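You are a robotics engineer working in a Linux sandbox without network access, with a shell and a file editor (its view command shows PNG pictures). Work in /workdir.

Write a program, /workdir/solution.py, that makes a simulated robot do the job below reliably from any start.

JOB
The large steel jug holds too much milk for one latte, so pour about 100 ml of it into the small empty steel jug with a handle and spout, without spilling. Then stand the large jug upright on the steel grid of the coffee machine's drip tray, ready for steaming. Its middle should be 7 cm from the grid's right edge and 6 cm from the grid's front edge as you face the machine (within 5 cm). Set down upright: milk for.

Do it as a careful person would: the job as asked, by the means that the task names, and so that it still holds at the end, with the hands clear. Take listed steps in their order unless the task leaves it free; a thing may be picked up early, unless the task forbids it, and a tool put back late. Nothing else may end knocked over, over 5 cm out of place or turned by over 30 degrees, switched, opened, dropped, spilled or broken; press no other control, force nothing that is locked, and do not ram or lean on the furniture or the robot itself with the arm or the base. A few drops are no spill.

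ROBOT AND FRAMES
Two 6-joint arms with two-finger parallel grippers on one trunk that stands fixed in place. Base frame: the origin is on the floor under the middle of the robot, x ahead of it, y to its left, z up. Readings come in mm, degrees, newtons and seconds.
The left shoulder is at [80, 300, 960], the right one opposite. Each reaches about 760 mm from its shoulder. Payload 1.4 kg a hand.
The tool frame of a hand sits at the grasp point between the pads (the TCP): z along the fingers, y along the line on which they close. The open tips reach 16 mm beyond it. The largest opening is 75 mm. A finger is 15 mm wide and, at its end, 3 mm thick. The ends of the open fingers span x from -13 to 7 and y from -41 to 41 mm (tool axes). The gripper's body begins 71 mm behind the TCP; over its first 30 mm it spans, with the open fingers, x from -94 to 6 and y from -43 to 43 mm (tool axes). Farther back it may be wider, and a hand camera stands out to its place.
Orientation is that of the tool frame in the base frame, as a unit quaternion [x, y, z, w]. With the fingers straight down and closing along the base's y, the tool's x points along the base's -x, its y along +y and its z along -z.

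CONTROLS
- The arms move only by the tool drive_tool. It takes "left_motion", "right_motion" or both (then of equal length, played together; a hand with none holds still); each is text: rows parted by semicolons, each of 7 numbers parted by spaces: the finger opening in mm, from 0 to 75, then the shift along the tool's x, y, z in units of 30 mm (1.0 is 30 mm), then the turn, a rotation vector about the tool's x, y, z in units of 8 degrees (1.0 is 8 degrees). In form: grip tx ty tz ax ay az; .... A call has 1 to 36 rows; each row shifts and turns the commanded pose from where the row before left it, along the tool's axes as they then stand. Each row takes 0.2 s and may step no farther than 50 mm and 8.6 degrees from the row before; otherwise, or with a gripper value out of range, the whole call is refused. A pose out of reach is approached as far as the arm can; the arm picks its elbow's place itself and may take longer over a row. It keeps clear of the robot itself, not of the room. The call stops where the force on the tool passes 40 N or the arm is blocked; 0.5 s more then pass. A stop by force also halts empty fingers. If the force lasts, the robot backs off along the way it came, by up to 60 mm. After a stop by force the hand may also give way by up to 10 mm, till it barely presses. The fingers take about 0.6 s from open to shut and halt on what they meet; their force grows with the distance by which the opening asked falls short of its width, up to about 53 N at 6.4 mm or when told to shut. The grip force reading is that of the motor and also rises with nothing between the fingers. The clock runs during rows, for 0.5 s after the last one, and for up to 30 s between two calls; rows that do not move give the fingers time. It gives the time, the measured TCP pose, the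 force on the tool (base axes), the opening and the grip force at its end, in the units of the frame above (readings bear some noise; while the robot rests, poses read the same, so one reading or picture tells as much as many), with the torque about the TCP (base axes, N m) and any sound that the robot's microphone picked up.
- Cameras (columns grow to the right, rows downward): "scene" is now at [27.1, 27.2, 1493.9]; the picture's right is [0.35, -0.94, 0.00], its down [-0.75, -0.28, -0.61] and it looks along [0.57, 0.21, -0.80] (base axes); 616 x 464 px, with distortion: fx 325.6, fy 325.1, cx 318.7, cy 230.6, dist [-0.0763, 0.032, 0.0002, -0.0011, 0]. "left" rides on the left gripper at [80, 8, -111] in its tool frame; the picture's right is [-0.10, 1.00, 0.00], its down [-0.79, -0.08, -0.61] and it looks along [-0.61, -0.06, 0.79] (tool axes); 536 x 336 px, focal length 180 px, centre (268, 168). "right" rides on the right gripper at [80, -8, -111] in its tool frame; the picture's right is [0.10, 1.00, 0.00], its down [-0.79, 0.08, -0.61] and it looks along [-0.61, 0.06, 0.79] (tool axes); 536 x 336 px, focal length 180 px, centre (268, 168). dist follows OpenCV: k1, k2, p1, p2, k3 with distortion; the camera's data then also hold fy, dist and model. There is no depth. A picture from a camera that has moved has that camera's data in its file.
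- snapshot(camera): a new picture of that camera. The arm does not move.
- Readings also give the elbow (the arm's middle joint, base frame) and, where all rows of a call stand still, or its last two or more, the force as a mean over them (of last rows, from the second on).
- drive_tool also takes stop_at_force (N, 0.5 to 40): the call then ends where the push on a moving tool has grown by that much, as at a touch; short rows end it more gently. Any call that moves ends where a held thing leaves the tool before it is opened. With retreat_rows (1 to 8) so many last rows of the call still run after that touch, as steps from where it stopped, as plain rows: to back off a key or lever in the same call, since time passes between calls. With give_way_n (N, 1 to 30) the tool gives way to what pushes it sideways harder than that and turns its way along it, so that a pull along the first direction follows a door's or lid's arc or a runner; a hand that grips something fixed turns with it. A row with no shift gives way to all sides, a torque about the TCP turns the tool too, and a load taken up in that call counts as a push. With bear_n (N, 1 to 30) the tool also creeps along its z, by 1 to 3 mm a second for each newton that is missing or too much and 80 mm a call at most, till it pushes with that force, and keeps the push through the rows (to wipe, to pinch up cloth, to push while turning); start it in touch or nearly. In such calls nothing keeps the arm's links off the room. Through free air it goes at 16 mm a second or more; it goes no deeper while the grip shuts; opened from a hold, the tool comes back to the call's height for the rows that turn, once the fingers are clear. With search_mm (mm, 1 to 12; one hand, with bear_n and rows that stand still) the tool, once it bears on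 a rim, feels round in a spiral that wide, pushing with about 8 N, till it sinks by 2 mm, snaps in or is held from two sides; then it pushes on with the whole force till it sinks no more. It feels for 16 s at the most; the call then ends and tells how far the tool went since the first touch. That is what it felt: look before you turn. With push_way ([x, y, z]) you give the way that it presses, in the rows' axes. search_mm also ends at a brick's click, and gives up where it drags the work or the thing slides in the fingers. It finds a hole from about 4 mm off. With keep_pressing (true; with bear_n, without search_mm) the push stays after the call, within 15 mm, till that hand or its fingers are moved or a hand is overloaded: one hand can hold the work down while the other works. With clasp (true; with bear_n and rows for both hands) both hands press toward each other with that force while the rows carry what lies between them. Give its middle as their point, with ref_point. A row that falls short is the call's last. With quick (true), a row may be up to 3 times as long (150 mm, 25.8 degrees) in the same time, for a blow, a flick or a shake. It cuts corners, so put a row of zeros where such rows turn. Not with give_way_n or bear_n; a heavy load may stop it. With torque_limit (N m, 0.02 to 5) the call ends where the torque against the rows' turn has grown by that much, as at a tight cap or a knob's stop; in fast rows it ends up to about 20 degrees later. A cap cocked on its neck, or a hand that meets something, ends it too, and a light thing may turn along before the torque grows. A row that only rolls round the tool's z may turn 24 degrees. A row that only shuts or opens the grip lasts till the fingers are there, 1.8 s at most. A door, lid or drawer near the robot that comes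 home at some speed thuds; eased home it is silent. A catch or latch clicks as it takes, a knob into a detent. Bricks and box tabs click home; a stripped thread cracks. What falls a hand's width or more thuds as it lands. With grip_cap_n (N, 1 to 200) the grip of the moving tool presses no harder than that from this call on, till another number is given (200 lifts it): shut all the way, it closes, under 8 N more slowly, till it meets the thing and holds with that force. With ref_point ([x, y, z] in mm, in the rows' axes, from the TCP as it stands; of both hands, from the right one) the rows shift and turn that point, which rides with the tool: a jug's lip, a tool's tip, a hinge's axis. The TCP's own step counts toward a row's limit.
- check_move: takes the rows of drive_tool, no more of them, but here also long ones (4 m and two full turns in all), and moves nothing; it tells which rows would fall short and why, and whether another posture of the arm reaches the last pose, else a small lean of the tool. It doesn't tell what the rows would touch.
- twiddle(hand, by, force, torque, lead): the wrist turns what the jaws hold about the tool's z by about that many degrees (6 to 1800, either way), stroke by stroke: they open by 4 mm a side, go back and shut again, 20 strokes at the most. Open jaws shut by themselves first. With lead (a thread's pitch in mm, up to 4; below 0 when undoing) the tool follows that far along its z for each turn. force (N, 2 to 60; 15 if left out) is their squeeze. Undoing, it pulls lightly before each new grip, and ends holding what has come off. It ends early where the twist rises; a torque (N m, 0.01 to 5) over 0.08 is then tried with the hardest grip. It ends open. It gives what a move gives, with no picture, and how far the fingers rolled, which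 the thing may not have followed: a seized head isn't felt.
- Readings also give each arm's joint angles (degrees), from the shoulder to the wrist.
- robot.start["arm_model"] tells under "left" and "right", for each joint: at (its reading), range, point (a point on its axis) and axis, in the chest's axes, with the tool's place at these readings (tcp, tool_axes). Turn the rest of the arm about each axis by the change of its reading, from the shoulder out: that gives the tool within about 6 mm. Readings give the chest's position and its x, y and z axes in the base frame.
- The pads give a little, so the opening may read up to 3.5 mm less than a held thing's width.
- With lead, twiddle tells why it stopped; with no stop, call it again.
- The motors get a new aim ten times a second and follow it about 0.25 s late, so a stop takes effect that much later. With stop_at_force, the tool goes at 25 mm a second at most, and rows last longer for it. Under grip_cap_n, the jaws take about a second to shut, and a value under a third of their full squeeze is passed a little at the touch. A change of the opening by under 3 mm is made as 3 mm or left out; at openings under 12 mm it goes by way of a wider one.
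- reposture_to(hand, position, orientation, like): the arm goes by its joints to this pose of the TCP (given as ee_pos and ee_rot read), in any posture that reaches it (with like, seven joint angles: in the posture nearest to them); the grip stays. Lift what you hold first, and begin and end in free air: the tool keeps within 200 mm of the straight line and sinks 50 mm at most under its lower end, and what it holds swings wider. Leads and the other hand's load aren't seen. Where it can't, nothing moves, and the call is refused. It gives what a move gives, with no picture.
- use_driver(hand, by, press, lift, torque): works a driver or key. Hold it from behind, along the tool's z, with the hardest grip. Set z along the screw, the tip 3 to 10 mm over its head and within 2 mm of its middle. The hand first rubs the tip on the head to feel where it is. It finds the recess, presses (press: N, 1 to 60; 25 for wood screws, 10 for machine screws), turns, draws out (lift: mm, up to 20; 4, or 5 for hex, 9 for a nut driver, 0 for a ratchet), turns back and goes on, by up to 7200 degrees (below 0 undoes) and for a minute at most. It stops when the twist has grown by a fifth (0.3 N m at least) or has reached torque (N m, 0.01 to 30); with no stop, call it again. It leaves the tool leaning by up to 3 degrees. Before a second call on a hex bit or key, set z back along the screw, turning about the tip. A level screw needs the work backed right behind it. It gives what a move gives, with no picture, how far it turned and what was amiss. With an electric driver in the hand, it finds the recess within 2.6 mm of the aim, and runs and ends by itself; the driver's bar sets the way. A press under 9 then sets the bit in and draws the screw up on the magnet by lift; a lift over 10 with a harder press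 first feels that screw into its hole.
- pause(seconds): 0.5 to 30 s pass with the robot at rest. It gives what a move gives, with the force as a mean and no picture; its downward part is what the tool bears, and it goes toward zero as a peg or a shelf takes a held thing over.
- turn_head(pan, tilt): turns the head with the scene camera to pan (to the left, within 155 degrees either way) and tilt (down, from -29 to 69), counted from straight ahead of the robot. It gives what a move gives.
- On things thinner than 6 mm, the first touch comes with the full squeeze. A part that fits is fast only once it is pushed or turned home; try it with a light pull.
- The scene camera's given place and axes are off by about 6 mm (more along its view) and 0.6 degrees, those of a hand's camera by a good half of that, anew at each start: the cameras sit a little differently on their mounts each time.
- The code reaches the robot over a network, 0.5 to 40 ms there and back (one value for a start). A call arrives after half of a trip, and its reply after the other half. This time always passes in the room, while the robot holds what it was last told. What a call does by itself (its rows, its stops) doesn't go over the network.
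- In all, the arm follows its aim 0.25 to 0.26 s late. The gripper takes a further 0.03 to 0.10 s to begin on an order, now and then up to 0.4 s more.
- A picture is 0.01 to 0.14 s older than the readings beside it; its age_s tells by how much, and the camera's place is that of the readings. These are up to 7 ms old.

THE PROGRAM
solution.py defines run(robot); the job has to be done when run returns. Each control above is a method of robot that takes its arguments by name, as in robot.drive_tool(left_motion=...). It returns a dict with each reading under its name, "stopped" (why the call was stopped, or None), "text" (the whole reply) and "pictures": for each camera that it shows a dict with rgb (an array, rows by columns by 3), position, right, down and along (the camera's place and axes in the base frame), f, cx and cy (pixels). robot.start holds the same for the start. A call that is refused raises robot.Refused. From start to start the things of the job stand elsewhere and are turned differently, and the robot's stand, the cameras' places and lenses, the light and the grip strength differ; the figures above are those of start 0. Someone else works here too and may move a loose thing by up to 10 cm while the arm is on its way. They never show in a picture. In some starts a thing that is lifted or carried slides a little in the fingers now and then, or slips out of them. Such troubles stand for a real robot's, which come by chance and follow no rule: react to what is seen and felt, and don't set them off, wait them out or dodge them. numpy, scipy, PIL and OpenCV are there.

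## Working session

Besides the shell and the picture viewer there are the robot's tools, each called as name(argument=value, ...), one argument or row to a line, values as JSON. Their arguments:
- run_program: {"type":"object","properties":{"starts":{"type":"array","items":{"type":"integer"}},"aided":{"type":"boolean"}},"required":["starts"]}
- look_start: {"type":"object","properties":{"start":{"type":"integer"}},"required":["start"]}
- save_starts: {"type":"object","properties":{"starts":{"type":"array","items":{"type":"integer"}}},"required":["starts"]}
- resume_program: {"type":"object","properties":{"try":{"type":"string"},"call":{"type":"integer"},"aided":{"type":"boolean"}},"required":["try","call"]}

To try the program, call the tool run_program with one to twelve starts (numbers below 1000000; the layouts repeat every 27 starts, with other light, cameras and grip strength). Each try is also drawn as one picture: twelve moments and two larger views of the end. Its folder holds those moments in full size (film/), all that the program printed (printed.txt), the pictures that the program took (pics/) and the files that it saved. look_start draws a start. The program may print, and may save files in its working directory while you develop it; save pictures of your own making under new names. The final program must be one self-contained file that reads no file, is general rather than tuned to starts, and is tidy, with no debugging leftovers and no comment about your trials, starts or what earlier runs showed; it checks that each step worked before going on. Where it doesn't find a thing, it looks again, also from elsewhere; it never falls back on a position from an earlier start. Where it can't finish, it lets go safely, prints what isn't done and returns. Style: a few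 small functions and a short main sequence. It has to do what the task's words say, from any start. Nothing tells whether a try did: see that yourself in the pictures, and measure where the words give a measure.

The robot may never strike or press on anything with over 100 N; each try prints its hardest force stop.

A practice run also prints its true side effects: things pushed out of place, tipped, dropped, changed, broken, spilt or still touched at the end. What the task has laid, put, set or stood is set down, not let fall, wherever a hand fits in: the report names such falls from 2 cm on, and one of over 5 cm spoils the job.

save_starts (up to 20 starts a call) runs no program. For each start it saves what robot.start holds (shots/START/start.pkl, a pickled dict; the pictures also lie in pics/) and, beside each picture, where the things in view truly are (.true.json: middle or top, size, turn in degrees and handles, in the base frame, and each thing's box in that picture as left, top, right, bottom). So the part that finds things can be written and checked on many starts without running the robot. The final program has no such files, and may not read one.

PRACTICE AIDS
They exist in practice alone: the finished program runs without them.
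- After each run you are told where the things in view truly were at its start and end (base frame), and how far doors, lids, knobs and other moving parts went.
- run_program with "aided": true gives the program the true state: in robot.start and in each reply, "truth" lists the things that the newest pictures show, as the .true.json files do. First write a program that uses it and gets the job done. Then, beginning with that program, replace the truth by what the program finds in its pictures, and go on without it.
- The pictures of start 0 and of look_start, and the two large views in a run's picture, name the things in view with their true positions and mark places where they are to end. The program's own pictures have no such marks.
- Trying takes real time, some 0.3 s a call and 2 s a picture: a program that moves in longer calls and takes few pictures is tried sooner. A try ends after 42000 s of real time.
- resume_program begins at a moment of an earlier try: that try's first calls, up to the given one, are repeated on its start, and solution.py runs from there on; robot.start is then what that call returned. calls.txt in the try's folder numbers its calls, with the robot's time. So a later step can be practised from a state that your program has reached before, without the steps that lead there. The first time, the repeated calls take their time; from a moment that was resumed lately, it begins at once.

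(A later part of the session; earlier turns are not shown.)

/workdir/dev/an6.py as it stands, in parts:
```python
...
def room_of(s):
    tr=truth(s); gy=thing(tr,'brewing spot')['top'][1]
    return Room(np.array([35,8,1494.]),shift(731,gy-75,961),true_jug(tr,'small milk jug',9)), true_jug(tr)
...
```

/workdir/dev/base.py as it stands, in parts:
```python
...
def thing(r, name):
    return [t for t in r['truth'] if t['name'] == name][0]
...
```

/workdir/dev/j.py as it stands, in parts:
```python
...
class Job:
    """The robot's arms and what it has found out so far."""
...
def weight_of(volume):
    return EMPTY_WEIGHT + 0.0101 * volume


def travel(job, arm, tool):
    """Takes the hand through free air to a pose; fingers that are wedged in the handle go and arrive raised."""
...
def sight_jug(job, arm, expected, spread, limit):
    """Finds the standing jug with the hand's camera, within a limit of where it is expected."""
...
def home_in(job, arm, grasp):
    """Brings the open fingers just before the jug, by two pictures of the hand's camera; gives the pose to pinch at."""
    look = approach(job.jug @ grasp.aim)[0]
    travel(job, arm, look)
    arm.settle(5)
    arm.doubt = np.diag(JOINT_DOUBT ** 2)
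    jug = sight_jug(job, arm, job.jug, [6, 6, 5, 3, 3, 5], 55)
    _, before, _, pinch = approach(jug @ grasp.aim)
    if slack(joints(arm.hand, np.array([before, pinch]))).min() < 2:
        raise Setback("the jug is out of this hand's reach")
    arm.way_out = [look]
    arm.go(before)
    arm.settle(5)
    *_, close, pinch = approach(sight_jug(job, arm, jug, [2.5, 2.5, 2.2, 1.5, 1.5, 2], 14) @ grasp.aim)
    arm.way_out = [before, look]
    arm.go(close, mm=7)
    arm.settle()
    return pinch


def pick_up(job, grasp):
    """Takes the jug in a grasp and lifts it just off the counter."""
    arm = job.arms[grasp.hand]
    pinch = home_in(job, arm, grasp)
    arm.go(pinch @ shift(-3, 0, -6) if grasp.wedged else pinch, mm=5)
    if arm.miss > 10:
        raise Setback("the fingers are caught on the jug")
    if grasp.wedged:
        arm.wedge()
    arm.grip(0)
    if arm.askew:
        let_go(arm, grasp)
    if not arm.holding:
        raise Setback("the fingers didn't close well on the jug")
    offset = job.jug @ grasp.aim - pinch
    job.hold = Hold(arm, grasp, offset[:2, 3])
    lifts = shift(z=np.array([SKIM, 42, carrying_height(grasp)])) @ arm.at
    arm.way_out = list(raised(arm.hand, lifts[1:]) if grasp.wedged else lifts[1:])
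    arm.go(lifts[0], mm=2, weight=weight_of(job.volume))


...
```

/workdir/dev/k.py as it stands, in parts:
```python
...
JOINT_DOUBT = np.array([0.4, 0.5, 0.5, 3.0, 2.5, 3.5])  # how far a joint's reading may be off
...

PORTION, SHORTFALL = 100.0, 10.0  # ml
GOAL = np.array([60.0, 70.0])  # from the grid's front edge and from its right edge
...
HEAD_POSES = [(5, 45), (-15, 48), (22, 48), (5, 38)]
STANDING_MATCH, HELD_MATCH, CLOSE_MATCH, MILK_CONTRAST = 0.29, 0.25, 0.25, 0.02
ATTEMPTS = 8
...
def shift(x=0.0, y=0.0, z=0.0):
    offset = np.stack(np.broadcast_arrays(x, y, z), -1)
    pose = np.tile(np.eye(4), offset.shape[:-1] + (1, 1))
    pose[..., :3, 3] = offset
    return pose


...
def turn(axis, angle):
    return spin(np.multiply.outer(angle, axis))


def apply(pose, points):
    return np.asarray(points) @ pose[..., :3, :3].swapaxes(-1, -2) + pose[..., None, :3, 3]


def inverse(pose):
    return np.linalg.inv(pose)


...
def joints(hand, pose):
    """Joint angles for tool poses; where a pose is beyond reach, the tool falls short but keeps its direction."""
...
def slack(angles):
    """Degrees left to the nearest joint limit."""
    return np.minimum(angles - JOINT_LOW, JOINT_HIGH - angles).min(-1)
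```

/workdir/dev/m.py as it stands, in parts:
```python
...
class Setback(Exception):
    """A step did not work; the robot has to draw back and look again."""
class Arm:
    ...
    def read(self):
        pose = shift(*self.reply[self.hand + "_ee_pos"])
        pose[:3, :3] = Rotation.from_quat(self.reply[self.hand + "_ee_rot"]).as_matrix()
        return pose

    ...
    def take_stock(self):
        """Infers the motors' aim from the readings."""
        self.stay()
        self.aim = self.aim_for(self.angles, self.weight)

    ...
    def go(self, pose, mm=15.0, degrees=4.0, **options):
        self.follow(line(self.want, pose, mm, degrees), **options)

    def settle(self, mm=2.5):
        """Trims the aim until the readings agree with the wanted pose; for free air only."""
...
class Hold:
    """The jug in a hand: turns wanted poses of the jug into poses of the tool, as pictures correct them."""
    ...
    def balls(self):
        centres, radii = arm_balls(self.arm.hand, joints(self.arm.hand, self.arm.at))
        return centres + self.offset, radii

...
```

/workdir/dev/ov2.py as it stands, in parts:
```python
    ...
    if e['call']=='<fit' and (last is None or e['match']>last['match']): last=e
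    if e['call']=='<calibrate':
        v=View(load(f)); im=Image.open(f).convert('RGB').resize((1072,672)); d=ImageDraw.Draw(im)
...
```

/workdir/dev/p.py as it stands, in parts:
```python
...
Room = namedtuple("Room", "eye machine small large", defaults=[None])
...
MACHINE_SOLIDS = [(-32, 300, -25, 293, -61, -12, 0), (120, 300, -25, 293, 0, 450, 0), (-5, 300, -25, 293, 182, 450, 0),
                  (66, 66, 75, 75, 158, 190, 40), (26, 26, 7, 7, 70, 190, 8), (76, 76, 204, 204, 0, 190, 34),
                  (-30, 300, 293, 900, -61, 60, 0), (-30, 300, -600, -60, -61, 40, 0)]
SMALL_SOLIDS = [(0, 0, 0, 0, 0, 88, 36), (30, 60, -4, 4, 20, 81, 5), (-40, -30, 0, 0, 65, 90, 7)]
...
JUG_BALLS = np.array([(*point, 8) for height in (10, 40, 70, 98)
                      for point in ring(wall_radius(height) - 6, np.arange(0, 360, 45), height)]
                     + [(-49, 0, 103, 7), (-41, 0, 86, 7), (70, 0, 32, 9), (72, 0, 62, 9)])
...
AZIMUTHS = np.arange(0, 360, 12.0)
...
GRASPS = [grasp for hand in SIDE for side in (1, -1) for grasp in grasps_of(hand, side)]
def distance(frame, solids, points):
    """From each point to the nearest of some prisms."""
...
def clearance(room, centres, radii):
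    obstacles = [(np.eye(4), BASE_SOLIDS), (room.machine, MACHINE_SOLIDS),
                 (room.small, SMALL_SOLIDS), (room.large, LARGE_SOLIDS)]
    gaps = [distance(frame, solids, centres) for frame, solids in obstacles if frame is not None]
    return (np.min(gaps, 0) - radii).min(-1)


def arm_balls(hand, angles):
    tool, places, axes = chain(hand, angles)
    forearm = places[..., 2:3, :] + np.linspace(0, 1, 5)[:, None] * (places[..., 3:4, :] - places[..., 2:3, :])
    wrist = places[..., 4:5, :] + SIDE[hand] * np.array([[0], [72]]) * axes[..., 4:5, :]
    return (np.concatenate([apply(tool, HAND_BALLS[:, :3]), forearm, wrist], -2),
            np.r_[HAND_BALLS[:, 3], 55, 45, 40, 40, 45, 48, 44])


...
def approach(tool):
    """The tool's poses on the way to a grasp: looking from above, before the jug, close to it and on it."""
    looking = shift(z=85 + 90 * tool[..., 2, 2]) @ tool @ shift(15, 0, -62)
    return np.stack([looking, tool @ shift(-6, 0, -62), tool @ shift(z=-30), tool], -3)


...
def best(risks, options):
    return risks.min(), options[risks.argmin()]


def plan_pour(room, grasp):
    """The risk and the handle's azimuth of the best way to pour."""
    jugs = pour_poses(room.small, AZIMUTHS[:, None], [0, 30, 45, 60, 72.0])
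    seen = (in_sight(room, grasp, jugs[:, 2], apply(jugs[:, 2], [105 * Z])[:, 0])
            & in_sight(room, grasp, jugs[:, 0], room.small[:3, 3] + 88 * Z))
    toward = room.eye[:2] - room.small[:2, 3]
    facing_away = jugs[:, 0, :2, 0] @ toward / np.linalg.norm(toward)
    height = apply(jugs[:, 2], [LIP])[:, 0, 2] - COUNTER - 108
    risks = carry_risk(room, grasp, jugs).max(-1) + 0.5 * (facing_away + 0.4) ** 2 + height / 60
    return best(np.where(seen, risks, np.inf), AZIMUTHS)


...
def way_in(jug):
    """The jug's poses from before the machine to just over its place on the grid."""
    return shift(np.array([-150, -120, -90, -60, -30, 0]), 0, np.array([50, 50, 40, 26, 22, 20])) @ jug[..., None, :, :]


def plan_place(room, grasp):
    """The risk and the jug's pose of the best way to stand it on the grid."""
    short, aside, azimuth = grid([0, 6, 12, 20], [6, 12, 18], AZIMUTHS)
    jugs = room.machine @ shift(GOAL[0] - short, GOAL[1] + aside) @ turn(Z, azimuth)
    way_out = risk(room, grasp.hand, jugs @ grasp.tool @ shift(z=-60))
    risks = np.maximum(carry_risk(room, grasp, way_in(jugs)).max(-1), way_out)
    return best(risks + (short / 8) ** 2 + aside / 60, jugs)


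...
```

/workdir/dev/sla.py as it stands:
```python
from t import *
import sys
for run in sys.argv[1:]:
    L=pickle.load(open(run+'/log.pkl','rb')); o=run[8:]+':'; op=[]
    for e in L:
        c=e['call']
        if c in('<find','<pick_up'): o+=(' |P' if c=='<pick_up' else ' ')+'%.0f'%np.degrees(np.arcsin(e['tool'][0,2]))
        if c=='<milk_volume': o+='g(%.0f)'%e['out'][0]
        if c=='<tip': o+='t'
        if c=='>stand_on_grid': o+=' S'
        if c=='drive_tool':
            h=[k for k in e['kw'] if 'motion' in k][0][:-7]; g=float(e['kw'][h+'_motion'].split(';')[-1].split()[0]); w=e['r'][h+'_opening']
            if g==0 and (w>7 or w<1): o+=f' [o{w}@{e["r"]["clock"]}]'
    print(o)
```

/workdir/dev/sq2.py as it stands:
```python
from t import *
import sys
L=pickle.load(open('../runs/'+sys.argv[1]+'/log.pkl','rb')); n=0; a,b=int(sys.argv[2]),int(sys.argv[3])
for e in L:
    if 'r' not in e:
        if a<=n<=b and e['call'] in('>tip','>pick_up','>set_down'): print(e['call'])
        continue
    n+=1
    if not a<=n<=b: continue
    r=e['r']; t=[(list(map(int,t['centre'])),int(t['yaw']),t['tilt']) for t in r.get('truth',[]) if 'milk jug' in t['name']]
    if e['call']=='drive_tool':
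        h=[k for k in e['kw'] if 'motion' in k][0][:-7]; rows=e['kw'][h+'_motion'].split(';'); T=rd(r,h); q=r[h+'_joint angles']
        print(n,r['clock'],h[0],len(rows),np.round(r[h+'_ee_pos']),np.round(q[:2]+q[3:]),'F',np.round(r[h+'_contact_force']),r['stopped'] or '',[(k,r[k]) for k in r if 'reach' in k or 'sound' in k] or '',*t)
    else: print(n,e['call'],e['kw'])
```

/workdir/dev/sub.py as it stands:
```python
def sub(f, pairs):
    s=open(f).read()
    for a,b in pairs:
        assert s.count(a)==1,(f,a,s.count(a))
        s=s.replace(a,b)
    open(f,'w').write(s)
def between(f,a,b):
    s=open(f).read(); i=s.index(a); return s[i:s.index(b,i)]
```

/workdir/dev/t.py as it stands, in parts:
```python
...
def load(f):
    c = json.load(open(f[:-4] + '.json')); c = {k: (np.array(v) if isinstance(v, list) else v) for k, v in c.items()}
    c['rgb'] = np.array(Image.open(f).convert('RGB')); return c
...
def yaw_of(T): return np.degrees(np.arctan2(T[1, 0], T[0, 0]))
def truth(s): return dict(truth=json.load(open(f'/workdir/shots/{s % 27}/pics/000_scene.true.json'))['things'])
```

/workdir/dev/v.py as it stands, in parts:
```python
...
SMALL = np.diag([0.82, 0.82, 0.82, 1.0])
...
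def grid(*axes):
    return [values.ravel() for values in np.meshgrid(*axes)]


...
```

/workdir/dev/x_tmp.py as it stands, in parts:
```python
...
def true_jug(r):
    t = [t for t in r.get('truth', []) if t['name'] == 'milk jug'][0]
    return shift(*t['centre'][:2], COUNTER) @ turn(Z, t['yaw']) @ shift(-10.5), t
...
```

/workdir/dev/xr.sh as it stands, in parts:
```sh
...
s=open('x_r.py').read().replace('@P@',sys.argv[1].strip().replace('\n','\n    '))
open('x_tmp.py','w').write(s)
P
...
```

```bash
cd /workdir/dev; python - <<'E'
from sub import *
sub('j.py',[('[2.5, 2.5, 2.2, 1.5, 1.5, 2], 14)','[2.5, 2.5, 2.2, 1.5, 1.5, 2], 22)'),('Hold(arm, grasp, offset[:2, 3])','Hold(arm, grasp, offset[:2, 3].clip(-20, 20))')])
sub('k.py',[('0.29, 0.25, 0.25, 0.02','0.29, 0.25, 0.27, 0.02')])
E
cat an6.py; python - <<'E'
from t import *
from j import *
L=pickle.load(open('../runs/091_start129/log.pkl','rb'))
for e in L:
    if e['call']=='<find_jugs': room=Room(np.array([27,27,1494.]),e['machine'],e['out'][0][0]@inverse(SMALL))
    if e['call']=='>stand_on_grid': flag=1
    if e['call']=='<find' and 'flag' in globals(): tool=e['tool']; break
print(room.machine[:3,3],room.small[:3,3])
for T in (GRASPS[0].tool,tool):
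    g=GRASPS[0]._replace(tool=T); r,J=plan_place(room,g); print(r,apply(inverse(room.machine),[J[:3,3]]),yaw_of(J))
    for az in range(84,125,6):
        J=room.machine@shift(54,76)@turn(Z,float(az)); W=way_in(J); tools=np.r_[W@T,[J@T@shift(z=-60)]]; q=joints('left',tools); c,rad=arm_balls('left',q)
        print(az,'slack %.0f'%slack(q).min(),'mach',(distance(room.machine,MACHINE_SOLIDS,c)-rad).min(-1).round(),'small',(distance(room.small,SMALL_SOLIDS,c)-rad).min(-1).round(),'jug %.0f'%clearance(room,apply(W,JUG_BALLS[:,:3]),JUG_BALLS[:,3]).min())
E
```

```text
from t import *
from p import *
import sys
def name(g): i=[k for k,h in enumerate(GRASPS) if h is g][0]; return f"{g.hand[0]}{'+-'[i//12%2]}{'W012'[i%12]}" if i%12<4 else f"{g.hand[0]}rim{i}"
def room_of(s):
    tr=truth(s); gy=thing(tr,'brewing spot')['top'][1]
    return Room(np.array([35,8,1494.]),shift(731,gy-75,961),true_jug(tr,'small milk jug',9)), true_jug(tr)
def solve(room,J):
    P,M,Q=([f(room,g) if g.wedged else (np.inf,0) for g in GRASPS] for f in (plan_pour,plan_gauge,plan_place))
    goal=[p[0]+m[0]+min(q[0],10) for p,m,q in zip(P,M,Q)]; out=''
    stood=[]
    for k in range(6):
        stood.append(J); r,i,st=plan_grasp(room,stood,goal,np.zeros(len(GRASPS)))
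        if r==np.inf: return out+' FAIL'
        g=GRASPS[i]
        out+=f' {name(g)}({pick_risk(room,g,J):.1f})'
        if r==np.inf: return out+' FAIL'
        if st is None and goal[i]==np.inf:
            S,on=plan_stations(room,room.small,goal); st=best(lowering_risk(room,g,S)+on,S)[1]; out+='^'
        if st is None:
            T=np.array([shift(z=42)@J@g.aim,shift(z=120)@J@g.aim,M[i][1]@g.tool,pour_poses(room.small,P[i][1],0.,32)@g.tool])
            out+=' up '+str(np.degrees(np.arcsin(raised(g.hand,T)[:,2,2])).round().astype(int))
        if st is None: return out+f' pour {P[i][0]:.1f}@{P[i][1]} gauge {M[i][0]:.1f}@{yaw_of(M[i][1]):.0f} place {Q[i][0]:.1f}@{yaw_of(Q[i][1]):.0f},{Q[i][1][1,3]-room.machine[1,3]:.0f} best {min(q[0] for q in Q):.1f}'
        J=st; out+=f'->{st[:2,3].round()},{yaw_of(st):.0f}'
    return out
if __name__=='__main__':
  if len(sys.argv)>1:
    rng=np.random.default_rng(int(sys.argv[1])); n=0
    for k in range(150):
        s=k%27; room,J=room_of(s); a=rng.uniform(0,7); d=shift(*(rng.uniform(50,100)*np.array([np.cos(a),np.sin(a)])))
        if k%2: J=d@J@turn(Z,rng.uniform(-20,20))
        else: room=room._replace(small=d@room.small)
        if min(J[0,3],room.small[0,3])<380 or max(J[0,3],room.small[0,3])>640 or np.linalg.norm(J[:2,3]-room.small[:2,3])<130: continue
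        o=solve(room,J); n+=1
        if 'FAIL' in o or 'best inf' in o or o.count('->')>2 or 'pour 9' in o or 'gauge 8' in o: print(s,J[:2,3].round(),round(yaw_of(J)),room.small[:2,3].round(),o)
    print(n); sys.exit()
  for s in range(27):
    room,J=room_of(s); t0=time.time(); print(s,solve(room,J),round(time.time()-t0,1))
[748.3  -9.1 961. ] [630.6 198.6 900. ]
8.82402742808092 [[40. 88.  0.]] 96.2680915083562
84 slack 2 mach [67. 38. 20. 17.  9.  6. 42.] small [53. 53. 44. 34. 36. 39. 12.] jug 7
90 slack 2 mach [72. 43. 23. 20. 14.  7. 42.] small [55. 54. 45. 36. 37. 42. 20.] jug 5
96 slack 2 mach [77. 48. 27. 23. 18.  9. 43.] small [58. 55. 48. 39. 40. 43. 31.] jug 6
102 slack 2 mach [82. 53. 31. 27. 18. 14. 43.] small [62. 57. 52. 43. 45. 44. 43.] jug 8
108 slack 2 mach [87. 58. 35. 30. 19. 22. 43.] small [67. 61. 54. 48. 51. 45. 57.] jug 11
114 slack 2 mach [93. 63. 39. 32. 20. 26. 37.] small [72. 65. 58. 52. 58. 47. 69.] jug 12
120 slack 2 mach [98. 68. 44. 34. 27. 25. 34.] small [78. 71. 62. 57. 55. 46. 73.] jug 13
inf [[60. 76.  0.]] 0.26809150835620776
84 slack 2 mach [67. 38. 21. 18. 10.  7. 41.] small [54. 54. 45. 35. 38. 41. 18.] jug 7
90 slack 2 mach [72. 43. 23. 20. 15.  9. 41.] small [56. 55. 47. 38. 40. 42. 27.] jug 5
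96 slack 2 mach [77. 48. 27. 23. 18. 13. 41.] small [60. 56. 51. 42. 44. 43. 40.] jug 6
102 slack 2 mach [82. 53. 31. 27. 18. 19. 41.] small [64. 59. 54. 47. 49. 44. 53.] jug 8
108 slack 2 mach [88. 58. 35. 30. 19. 26. 38.] small [69. 63. 57. 51. 56. 45. 65.] jug 11
114 slack 2 mach [93. 64. 40. 32. 24. 24. 34.] small [75. 68. 60. 55. 55. 46. 71.] jug 12
120 slack 2 mach [98. 69. 44. 34. 33. 22. 31.] small [81. 73. 65. 61. 52. 42. 71.] jug 13
```

```bash
cd /workdir/dev; python - <<'E'
from t import *
from j import *
for run in sorted(glob.glob('../runs/07[89]*')+glob.glob('../runs/091*')+glob.glob('../runs/082*')+glob.glob('../runs/064*')):
    if not os.path.exists(run+'/log.pkl'): continue
    L=pickle.load(open(run+'/log.pkl','rb')); s=int(run.split('start')[1]); tr=truth(s)
    e=[e for e in L if e['call']=='<find_jugs'][0]; gy=thing(tr,'brewing spot')['top'][1]
    st=[e for e in L if e['call']=='<stand_on_grid']; M=[e for e in L if e['call']=='<find_jugs'][-1]['machine']
    el=[];ep=[];mode=''
    for x in L:
        if x['call'] in('>tip','>stand_on_grid'): mode=x['call']
        if x['call'] in('<tip','<stand_on_grid','>find_jugs'): mode=''
        if x['call']=='<find': off=x['offset']
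        if x['call']=='drive_tool' and mode:
            h=[k for k in x['kw'] if 'motion' in k][0][:-7]; (el if mode=='>tip' else ep).append(x['r'][h+'_joint angles'][3])
    print(run[8:],'machine err',(e['machine'][:2,3]-[732,gy-74]).round(),'jug err',(e['out'][1][0]-true_jug(tr))[:2,3].round(),'target',st and apply(inverse(M),[st[-1]['target'][:3,3]])[0,:2].round(),'off',off[:2].round(),'elbow pour %.0f place %.0f'%(min(el or [0]),min(ep or [0])))
E
```

```text
078_start108 machine err [-4. -9.] jug err [ 1. -3.] target [54. 76.] off [ 3. -6.] elbow pour 120 place 43
078_start109 machine err [1. 2.] jug err [-1.  3.] target [48. 88.] off [ 8. -0.] elbow pour 108 place 45
078_start110 machine err [ 12. -17.] jug err [ 11. -10.] target [40. 88.] off [ 19. -13.] elbow pour 136 place 54
078_start111 machine err [13. -4.] jug err [11. -3.] target [40. 88.] off [14. -8.] elbow pour 136 place 50
078_start116 machine err [ 9. 14.] jug err [ 8. 17.] target [40. 88.] off [30.  9.] elbow pour 121 place 54
078_start121 machine err [ 4. 13.] jug err [ 5. 11.] target [] off [-19.  32.] elbow pour 84 place 40
079_start112 machine err [13.  1.] jug err [12.  0.] target [54. 82.] off [12.  4.] elbow pour 133 place 50
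079_start113 machine err [12. -5.] jug err [ 4. -5.] target [48. 88.] off [14. -1.] elbow pour 137 place 49
079_start114 machine err [ -8. -14.] jug err [-7. -6.] target [48. 76.] off [ -1. -13.] elbow pour 98 place 40
079_start115 machine err [-5.  2.] jug err [-4.  7.] target [54. 76.] off [-1.  5.] elbow pour 130 place 44
079_start119 machine err [-4.  2.] jug err [-3.  5.] target [48. 88.] off [11.  1.] elbow pour 98 place 48
079_start148 machine err [5. 5.] jug err [2. 2.] target [48. 88.] off [19.  2.] elbow pour 83 place 50
082_start117 machine err [16. -5.] jug err [ 4. -5.] target [48. 88.] off [15.  0.] elbow pour 104 place 49
091_start126 machine err [17.  3.] jug err [10.  5.] target [48. 88.] off [14.  9.] elbow pour 102 place 44
091_start128 machine err [11. -6.] jug err [ 4. -6.] target [40. 88.] off [13. -7.] elbow pour 26 place 51
091_start129 machine err [16. -8.] jug err [ 7. -5.] target [40. 88.] off [ 3. -9.] elbow pour 103 place 42
```

```bash
cd /workdir/dev; python sla.py ../runs/082*; grep -l PEEK ../runs/07[89]*/printed.txt; python - <<'E'
from sub import *
sub('p.py',[('''    toward = room.eye[:2] - room.small[:2, 3]
''','''    bent = joints(grasp.hand, jugs[:, 0] @ grasp.tool)[:, 2] > 50  # the elbow leaves reach for corrections
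    toward = room.eye[:2] - room.small[:2, 3]
'''),('''    return best(np.where(seen, risks, np.inf), AZIMUTHS)''','''    return best(np.where(seen & bent, risks, np.inf), AZIMUTHS)'''),
('grid([0, 6, 12, 20], [6, 12, 18], AZIMUTHS)','grid([0, 6, 12, 19, 27], [6, 12, 18], np.arange(0, 360, 4.0))')])
sub('k.py',[('100.0, 10.0  # ml','100.0, 13.0  # ml')])
E
awk 'length>120' k.py v.py p.py m.py j.py
(OMP_NUM_THREADS=1 timeout 500 python an6.py 5 > /tmp/o5.txt &) ; OMP_NUM_THREADS=1 python an6.py | cut -c1-190; python - <<'E'
from an6 import *
for s in range(27):
    room,J=room_of(s); o=[]
    for dx,dy in [(25,-15),(25,15),(32,0),(-15,0)]:
        r=room._replace(machine=shift(dx,dy)@room.machine,small=shift(dx*.7,dy*.7)@room.small)
        o.append(min(plan_place(r,g)[0] for g in GRASPS if g.wedged))
    if max(o)>11: print(s,np.round(o,1))
E
sleep 100; cat /tmp/o5.txt | cut -c1-220
```

```text
082_start117: |P24 [o9.2@88.6] |P13 13g(237) 12 10t 14g(191) 13 16t 14g(142) S 19
../runs/078_start110/printed.txt
../runs/078_start111/printed.txt
../runs/079_start112/printed.txt
../runs/079_start113/printed.txt
0  l-0(0.9)->[480. 103.],-72 r-1(0.7)->[420.  43.],12 l+W(1.1) up [10 10 10 10] pour 1.1@84.0 gauge 0.3@0 place 2.4@112,76 best 2.4 4.9
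1  rrim35(4.2)->[ 420. -120.],-156 l-W(1.3)^->[480. 119.],-72 r-W(1.1) up [10 10 10 10] pour 1.1@288.0 gauge 0.3@-12 place 4.1@-124,88 best 1.5 4.4
2  rrim43(4.3)->[480.   9.],156 r+2(0.7)->[ 480. -171.],48 l+W(0.8) up [10 10 10 10] pour 1.3@60.0 gauge 0.3@0 place 2.4@112,76 best 2.4 4.2
3  r+2(0.4)->[ 480. -167.],48 l+W(0.8) up [10 10 10 10] pour 1.3@60.0 gauge 0.3@0 place 2.4@112,76 best 2.4 2.6
4  l-1(0.6)->[480. 116.],-72 r-1(0.7)->[ 420. -124.],-12 l+W(1.0) up [10 10 10 10] pour 1.3@60.0 gauge 0.3@0 place 2.4@112,76 best 2.4 4.4
5  r+2(0.4)->[ 480. -142.],60 l+W(0.9) up [10 10 10 10] pour 1.4@60.0 gauge 0.3@0 place 2.4@112,76 best 2.4 2.2
6  r+2(0.5)->[ 480. -192.],48 l+W(0.8) up [10 10 10 10] pour 1.1@72.0 gauge 0.3@0 place 2.4@112,76 best 2.4 2.5
7  l-2(0.7)->[480.  79.],-60 r-2(0.6)->[420. -41.],0 l+W(1.1) up [10 10 10 10] pour 1.1@96.0 gauge 0.3@0 place 2.4@112,76 best 2.4 4.8
8  l-2(0.5)->[480.  76.],-60 r-2(0.6)->[ 420. -164.],-12 l+W(0.9) up [10 10 10 10] pour 1.1@72.0 gauge 0.3@0 place 4.2@104,88 best 4.0 4.5
9  r-2(0.3)->[420. -33.],0 l+W(0.9) up [10 10 10 10] pour 1.1@84.0 gauge 0.3@0 place 2.4@112,76 best 2.4 3.6
10  r+1(0.4)->[ 480. -187.],60 l+W(1.1) up [10 10 10 10] pour 1.2@72.0 gauge 0.3@0 place 2.4@112,76 best 2.4 3.1
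11  r-2(1.5)->[ 420. -212.],-12 l+W(0.8) up [10 10 10 10] pour 1.3@48.0 gauge 0.3@0 place 4.2@104,88 best 4.0 3.1
12  r-2(0.6)->[420.  22.],12 l+W(0.9) up [10 10 10 10] pour 1.1@96.0 gauge 0.3@0 place 2.4@112,76 best 2.4 3.6
13  r+2(0.7)->[ 480. -300.],36 l+2(0.3)->[420. -60.],-12 r-W(1.0) up [10 10 10 10] pour 1.1@300.0 gauge 0.3@-12 place 4.1@-124,88 best 1.5 4.4
14  lrim20(4.2)->[420. 120.],24 l+W(1.0) up [ 9 10 10 10] pour 1.1@84.0 gauge 0.3@0 place 2.4@112,76 best 2.4 3.1
15  r-2(0.3)->[420.  32.],12 l+W(1.0) up [10 10 10 10] pour 1.3@36.0 gauge 0.3@0 place 2.4@112,76 best 2.4 3.4
16  rrim29(4.2)->[ 480. -112.],48 l+W(0.9) up [10 10 10 10] pour 1.1@72.0 gauge 0.3@0 place 2.4@112,76 best 2.4 2.9
17  r-2(0.7)->[420. -84.],0 l+W(0.8) up [10 10 10 10] pour 1.3@84.0 gauge 0.3@0 place 2.4@112,76 best 2.4 2.9
18  r+2(0.8)->[ 480. -203.],48 l+W(0.8) up [10 10 10 10] pour 1.3@60.0 gauge 0.3@0 place 2.4@112,76 best 2.4 3.1
19  l+W(1.1) up [10 10 10 10] pour 1.4@72.0 gauge 0.3@0 place 4.2@104,88 best 4.0 1.6
20  r-2(0.6)->[ 420. -180.],-12 l+W(0.8) up [10 10 10 10] pour 1.1@84.0 gauge 0.3@0 place 4.2@104,88 best 4.0 2.9
21  r-0(1.0)->[420.  24.],0 l+W(1.5) up [10 10 10 10] pour 1.2@84.0 gauge 0.3@0 place 4.2@104,88 best 4.0 3.3
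22  l+W(0.9) up [10 10 10 10] pour 1.2@96.0 gauge 0.3@0 place 2.4@112,76 best 2.4 1.7
23  r-2(1.4)->[480. -58.],0 l+W(1.1) up [10 10 10 10] pour 1.4@72.0 gauge 0.3@0 place 2.4@112,76 best 2.4 3.3
24  l-0(1.6)->[480. 115.],-72 r-1(0.7)->[420.  55.],12 l+W(0.9) up [10 10 10 10] pour 1.1@84.0 gauge 0.3@0 place 1.8@116,76 best 1.8 4.8
25  r+0(1.8)->[ 480. -314.],60 l+W(1.0) up [10 10 10 10] pour 1.1@96.0 gauge 0.3@0 place 2.4@112,76 best 2.4 2.8
26  l-1(0.6)->[480.  86.],-72 r-2(1.0)->[420.  26.],12 l+W(1.2) up [10 10 10 10] pour 1.1@84.0 gauge 0.3@0 place 2.4@112,76 best 2.4 4.7
8 [13.9  8.   inf  2.6]
11 [13.9  8.   inf  2.6]
19 [13.9  8.   inf  2.6]
20 [13.9  8.   inf  2.6]
21 [13.9  8.   inf  2.6]
```

```bash
cd /workdir/dev; while pgrep -f "an6.py 5" >/dev/null && [ ! -s /tmp/o5.txt ] && [ $((++n)) -lt 50 ]; do sleep 5; done; cut -c1-220 /tmp/o5.txt; ./mk.sh k.py v.py p.py m.py j.py spy.py
```

```text
5 [607.  98.] 84 [460. 238.]  FAIL
117
```

run_program(
  starts=[126,128,129],
  aided=true,
)

```text
start 126: the program ran to its end; ended at 273 s after 117 calls; force stops 0; side effects: none; picture: runs/092_start126/film.png
truly, at the start (base frame, mm): milk jug middle [447.0, 44.0, 955.0], turned 136.0 degrees; small milk jug middle [515.0, 317.0, 945.0], turned 97.0 degrees; brewing spot top [792.0, 122.0, 961.0], turned -90.0 degrees; top coffee cabinet drawer middle [555.0, 100.0, 771.0], slid to 0.0 (shut 0.0, open 475.0)
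truly, at the end (base frame, mm): milk jug middle [769.0, 146.0, 1016.0], turned 101.0 degrees; small milk jug middle [515.0, 317.0, 945.0], turned 97.0 degrees
truly, parts that move: top coffee cabinet drawer slides from 0 (shut) to 475 (open) mm: 0 at the start, 0 to 0 on the way, 0 at the end; steam wand turns from 0 (shut) to 45 (open) degrees: -0 at the start, -0 to -0 on the way, -0 at the end; two-cup button slides from 0 (shut) to 2 (open) mm: -0 at the start, -0 to -0 on the way, -0 at the end; one-cup button slides from 0 (shut) to 2 (open) mm: -0 at the start, -0 to -0 on the way, -0 at the end; program button slides from 0 (shut) to 2 (open) mm: -0 at the start, -0 to -0 on the way, -0 at the end; dose dial turns from 0 (shut) to 60 (open) degrees: 60 at the start, 60 to 60 on the way, 60 at the end; grind button slides from 0 (shut) to 2 (open) mm: -0 at the start, -0 to -0 on the way, -0 at the end; steam dial turns from 0 (shut) to 60 (open) degrees: 0 at the start, 0 to 0 on the way, 0 at the end
Looking again: something holds the right arm back
Poured so far: 37 ml
Poured so far: 90 ml
Done: about 90 ml are poured, and the large jug stands on the grid.
no peek

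start 128: the program ran to its end; ended at 252 s after 112 calls; force stops 0; side effects: none; picture: runs/092_start128/film.png
truly, at the start (base frame, mm): milk jug middle [554.0, -156.0, 955.0], turned -96.0 degrees; small milk jug middle [581.0, 183.0, 945.0], turned -154.0 degrees; brewing spot top [792.0, 72.0, 961.0], turned -90.0 degrees; top coffee cabinet drawer middle [555.0, 50.0, 771.0], slid to 0.0 (shut 0.0, open 475.0); tumbler middle [735.0, 360.0, 946.0], turned -90.0 degrees
truly, at the end (base frame, mm): milk jug middle [768.0, 97.0, 1016.0], turned 104.0 degrees; small milk jug middle [581.0, 183.0, 945.0], turned -154.0 degrees
truly, parts that move: top coffee cabinet drawer slides from 0 (shut) to 475 (open) mm: 0 at the start, 0 to 0 on the way, 0 at the end; steam wand turns from 0 (shut) to 45 (open) degrees: -0 at the start, -0 to -0 on the way, -0 at the end; two-cup button slides from 0 (shut) to 2 (open) mm: -0 at the start, -0 to -0 on the way, -0 at the end; one-cup button slides from 0 (shut) to 2 (open) mm: -0 at the start, -0 to -0 on the way, -0 at the end; steam dial turns from 0 (shut) to 60 (open) degrees: 0 at the start, 0 to 0 on the way, 0 at the end; program button slides from 0 (shut) to 2 (open) mm: -0 at the start, -0 to -0 on the way, -0 at the end; dose dial turns from 0 (shut) to 60 (open) degrees: 60 at the start, 60 to 60 on the way, 60 at the end; grind button slides from 0 (shut) to 2 (open) mm: -0 at the start, -0 to -0 on the way, -0 at the end
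Poured so far: 35 ml
Poured so far: 88 ml
Done: about 88 ml are poured, and the large jug stands on the grid.
no peek

start 129: the program ran to its end; ended at 285 s after 125 calls; force stops 0; side effects: none; picture: runs/092_start129/film.png
truly, at the start (base frame, mm): milk jug middle [480.0, -46.0, 955.0], turned -104.0 degrees; small milk jug middle [621.0, 206.0, 945.0], turned 62.0 degrees; brewing spot top [792.0, 72.0, 961.0], turned -90.0 degrees; top coffee cabinet drawer middle [555.0, 50.0, 771.0], slid to 0.0 (shut 0.0, open 475.0); tumbler middle [735.0, 360.0, 946.0], turned -90.0 degrees
truly, at the end (base frame, mm): milk jug middle [771.0, 98.0, 1016.0], turned 96.0 degrees; small milk jug middle [621.0, 206.0, 945.0], turned 62.0 degrees
truly, parts that move: top coffee cabinet drawer slides from 0 (shut) to 475 (open) mm: 0 at the start, 0 to 0 on the way, 0 at the end; steam wand turns from 0 (shut) to 45 (open) degrees: -0 at the start, -0 to -0 on the way, -0 at the end; two-cup button slides from 0 (shut) to 2 (open) mm: -0 at the start, -0 to -0 on the way, -0 at the end; one-cup button slides from 0 (shut) to 2 (open) mm: -0 at the start, -0 to -0 on the way, -0 at the end; program button slides from 0 (shut) to 2 (open) mm: -0 at the start, -0 to -0 on the way, -0 at the end; dose dial turns from 0 (shut) to 60 (open) degrees: 60 at the start, 60 to 60 on the way, 60 at the end; grind button slides from 0 (shut) to 2 (open) mm: -0 at the start, -0 to -0 on the way, -0 at the end; steam dial turns from 0 (shut) to 60 (open) degrees: 0 at the start, 0 to 0 on the way, 0 at the end
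Poured so far: 52 ml
Poured so far: 84 ml
Poured so far: 117 ml
Done: about 117 ml are poured, and the large jug stands on the grid.
no peek
```

```bash
cd /workdir/dev; python lg.py 092_start126 | grep -v -E "jug_ |smal " | cut -c1-150 | head -12; python sq2.py 092_start126 6 18 | cut -c1-130; for r in 126 128 129; do python lg.py 092_start$r | grep -B1 -E "MILK|^tip" | grep -v "^--" | cut -c1-130; done
```

```text
== 092_start126
006_s survey ['[524. 324. 945.] 95 0.0 m 0.44', '[457.  49. 955.] 134 0.0 m 0.41'] true [447.0, 44.0, 955.0] 136.0 0
plan 10.7 27 [ 487. -191.  955.] 48 0.0
   bias right [0.  0.4 0.4 5.4 0.  2.9] [429.  52. 963.] 134 1.9 true [447.0, 44.0, 955.0] 136.0 0
023_s survey ['[524. 324. 945.] 95 0.0 m 0.44', '[461.  52. 955.] 119 0.0 m 0.45'] true [451.0, 47.0, 955.0] 122.0 0
plan 11.8 26 [ 485. -128.  955.] 60 0.0
   bias right [0.  0.7 0.6 5.4 0.  3.5] [431.  52. 961.] 121 2.2 true [451.0, 47.0, 955.0] 122.0 0
   bias right [ 0.   0.8  0.7  5.5 -0.   3.6] [428.  50. 960.] 122 1.1 true [451.0, 47.0, 955.0] 122.0 0
shut 68.6 2.8 true [451.0, 48.0, 955.0] 121.0 0
>set_down
open 82.4 11.7 true [488.0, -136.0, 955.0] 59.0 0
open 88.2 41.9 true [488.0, -136.0, 955.0] 59.0 0
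6 20.8 r 36 [ 416.   19. 1078.] [ 36.   2. 136. -49.  58. -90.] F [1. 0. 2.]   ([447, 44, 955], 136, 0) ([515, 317, 945], 97, 0)
7 21.5 r 1 [ 416.   19. 1078.] [ 36.   2. 136. -49.  58. -90.] F [0. 0. 2.]   ([447, 44, 955], 136, 0) ([515, 317, 945], 97, 0)
8 snapshot {'camera': 'right'}
9 26.5 r 7 [ 375.   25. 1070.] [ 43.   8. 148. -77.  67. -95.] F [ 1. -2.  5.]   ([441, 43, 956], 125, 3) ([515, 317, 945], 97, 0)
10 27.4 r 2 [ 371.   28. 1069.] [ 43.   9. 148. -78.  66. -94.] F [ 1. -2.  8.]   ([440, 44, 957], 125, 5) ([515, 317, 945], 97, 0
11 28.4 r 2 [ 368.   27. 1068.] [ 43.   9. 148. -79.  65. -94.] F [ 1. -2.  8.]   ([439, 44, 958], 125, 6) ([515, 317, 945], 97, 0
12 29.3 r 2 [ 368.   27. 1067.] [ 43.   9. 148. -79.  65. -94.] F [ 1. -2.  8.]   ([439, 44, 958], 125, 6) ([515, 317, 945], 97, 0
13 31.6 r 9 [ 414.   16. 1109.] [ 35.   2. 137. -55.  57. -93.] F [-2. -0. -2.]   ([451, 47, 955], 122, 0) ([515, 317, 945], 97, 0
14 39.4 r 36 [ 234. -553. 1146.] [-55. -11.  82.  68.  90.  -3.] F [-0.  0. -2.]   ([451, 47, 955], 122, 0) ([515, 317, 945], 97, 
15 40.1 r 1 [ 234. -553. 1146.] [-55. -11.  82.  68.  90.  -3.] F [ 0. -0. -2.]   ([451, 47, 955], 122, 0) ([515, 317, 945], 97, 0
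16 turn_head {'pan': 5, 'tilt': 45}
17 pause {'seconds': 0.5}
18 snapshot {'camera': 'scene'}
>pick_up
082_s bare m 0.52 d [-21.   6.  -2.] [-0. -0. -6.] [ 251.   16. 1153.] 5 0.4 true [248.0, 13.0, 1154.0] 3.0 1
082_s MILK 224 0.154
090_s bare m 0.47 d [-3.  3.  2.] [-0.  0. -1.] [ 532.  403. 1083.] 83 44.1 true [521.0, 394.0, 1085.0] 81.0 44
tip [ 43.9  58.8 168.7] reached 58.5
101_s bare m 0.51 d [-11. -10.  -1.] [ 0.  0. -2.] [ 261.   -1. 1149.] -2 0.8 true [258.0, -4.0, 1149.0] -3.0 1
101_s MILK 187 0.154
107_s bare m 0.46 d [2. 4. 1.] [ 0.  0. -3.] [ 535.  404. 1075.] 78 47.1 true [521.0, 394.0, 1079.0] 85.0 47
tip [ 47.1  64.6 123.7] reached 64.5
119_s bare m 0.50 d [-18. -17.  -2.] [-0.  0.  0.] [ 254.  -10. 1150.] -0 0.7 true [250.0, -10.0, 1152.0] 3.0 1
119_s MILK 134 0.149
074_s bare m 0.53 d [-3.  9.  1.] [-0. -0.  0.] [ 271.   19. 1152.] 12 0.6 true [270.0, 20.0, 1155.0] 11.0 0
074_s MILK 258 0.179
082_s bare m 0.39 d [3. 5. 3.] [-0. -0. -8.] [ 611.  280. 1059.] 73 40.5 true [585.0, 273.0, 1067.0] 82.0 40
tip [ 40.8  55.7 203.3] reached 55.7
095_s bare m 0.48 d [-37. -21.   1.] [ 0. -0.  4.] [ 236.  -12. 1149.] 3 1.1 true [238.0, -9.0, 1152.0] 5.0 0
095_s MILK 224 0.223
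102_s bare m 0.41 d [-1.  2.  2.] [ 0. -0. -2.] [ 624.  273. 1056.] 68 43.9 true [604.0, 267.0, 1064.0] 71.0 43
tip [ 43.9  61.6 158.3] reached 61.4
113_s bare m 0.48 d [-28. -16.   2.] [-0.  0. -1.] [ 245.   -4. 1152.] 10 0.8 true [247.0, -1.0, 1153.0] 13.0 0
113_s MILK 170 0.212
067_s bare m 0.53 d [-1.  0. -1.] [-0.  0.  0.] [ 272.   12. 1149.] 12 1.1 true [268.0, 13.0, 1152.0] 12.0 1
067_s MILK 256 0.116
077_s bare m 0.37 d [8. 7. 0.] [ 0. -0. -1.] [ 648.  294. 1070.] 83 41.2 true [622.0, 292.0, 1076.0] 88.0 41
tip [ 41.1  55.9 200.8] reached 56.1
088_s bare m 0.48 d [-26. -16.  -1.] [ 0. -0.  3.] [ 248.   -6. 1149.] 2 0.9 true [244.0, -4.0, 1153.0] 4.0 1
088_s MILK 203 0.118
095_s bare m 0.39 d [11.  8.  2.] [-0.  0. -2.] [ 650.  291. 1064.] 81 45.7 true [621.0, 288.0, 1069.0] 87.0 46
tip [ 45.7  60.5 155.8] reached 60.3
107_s bare m 0.46 d [-30. -18.  -2.] [-0.  0.  3.] [ 245.   -8. 1147.] 3 1.0 true [242.0, -5.0, 1151.0] 4.0 0
107_s MILK 172 0.148
116_s bare m 0.40 d [15. 15.  1.] [ 0. -0. -2.] [ 655.  301. 1059.] 82 48.8 true [621.0, 292.0, 1064.0] 89.0 49
tip [ 48.5  61.7 155.8] reached 61.9
126_s bare m 0.47 d [-35. -25.  -2.] [-0. -0.  3.] [ 240.  -16. 1150.] 3 0.6 true [236.0, -12.0, 1153.0] 5.0 1
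126_s MILK 139 0.168
```

```bash
cd /workdir/dev; python - <<'E'
from sub import *
sub('j.py',[(between('j.py','    look = approach(job.jug','    arm.go(close, mm=7)'),'''    travel(job, arm, approach(job.jug @ grasp.aim)[0])
    arm.settle(5)
    arm.doubt = np.diag(JOINT_DOUBT ** 2)
    jug = sight_jug(job, arm, job.jug, [6, 6, 5, 3, 3, 5], 55)
    look, before, _, pinch = approach(jug @ grasp.aim)
    if slack(joints(arm.hand, np.array([before, pinch]))).min() < 2:
        raise Setback("the jug is out of this hand's reach")
    above = shift(z=look[2, 3] - before[2, 3]) @ before
    arm.go(above, rest=0)
    arm.way_out = [above]
    arm.go(before)
    arm.settle(5)
    *_, close, pinch = approach(sight_jug(job, arm, jug, [2.5, 2.5, 2.2, 1.5, 1.5, 2], 22) @ grasp.aim)
    arm.way_out = [before, above]
''')])
E
cat > x_g.py <<'E'


import pickle
TOOL, OFFSET, BIAS = @P@
def run(robot):
    job = Job(robot); arm = job.arms['left']; arm.bias = np.array(BIAS); arm.opening = 0
    hold = Hold(arm, GRASPS[0]._replace(tool=np.array(TOOL)), [0, 0]); hold.offset = np.array(OFFSET)
    arm.weight = weight_of(170); arm.take_stock(); out = []; home = arm.want
    def shot(tag):
        r = robot.snapshot(camera='scene'); out.append(dict(tag=tag, pic=r['pictures']['scene'], jug=hold.jug, balls=hold.balls(), truth=r.get('truth')))
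    import time
    for k in range(8): shot('t'); time.sleep(0.13)
    robot.pause(seconds=4)
    for k in range(2): shot('late'); time.sleep(0.13)
    for pan, tilt in [(5, 47), (4, 49.3), (2, 52), (0, 55), (7, 58), (5, 62)]:
        robot.turn_head(pan=pan, tilt=tilt); robot.pause(seconds=0.5); shot('head')
    robot.turn_head(pan=5, tilt=45)
    for d in [(8, 0, 0), (0, 12, 0), (-8, 0, 10), (0, -12, 20), (-25, 0, 50), (-50, 0, 80)]:
        arm.go(shift(*d) @ home, mm=4); robot.pause(seconds=3); shot('move')
    pickle.dump(out, open('g.pkl', 'wb')); robot.turn_head(pan=-100, tilt=69)
E
python - <<'E'
import pickle
L=pickle.load(open('../runs/092_start129/log.pkl','rb')); n=0; k=0
for e in L:
    if 'r' in e: n+=1
    if e['call']=='<calibrate': b=e['bias']
    if e['call']=='<find': f=e
    if e['call']=='<milk_volume':
        k+=1
        if k==3: break
print(n); open('x_tmp.py','w').write(open('x_g.py').read().replace('@P@',repr((f['tool'].tolist(),f['offset'].tolist(),b.tolist()))))
print(*open('../runs/092_start129/calls.txt').readlines()[n-3:n+2])
E
./mk.sh k.py v.py p.py m.py j.py x_tmp.py
```

```text
86
84 201.0 s drive_tool
 85 202.5 s pause
 86 202.5 s snapshot
 87 204.4 s drive_tool
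 88 208.0 s drive_tool
```

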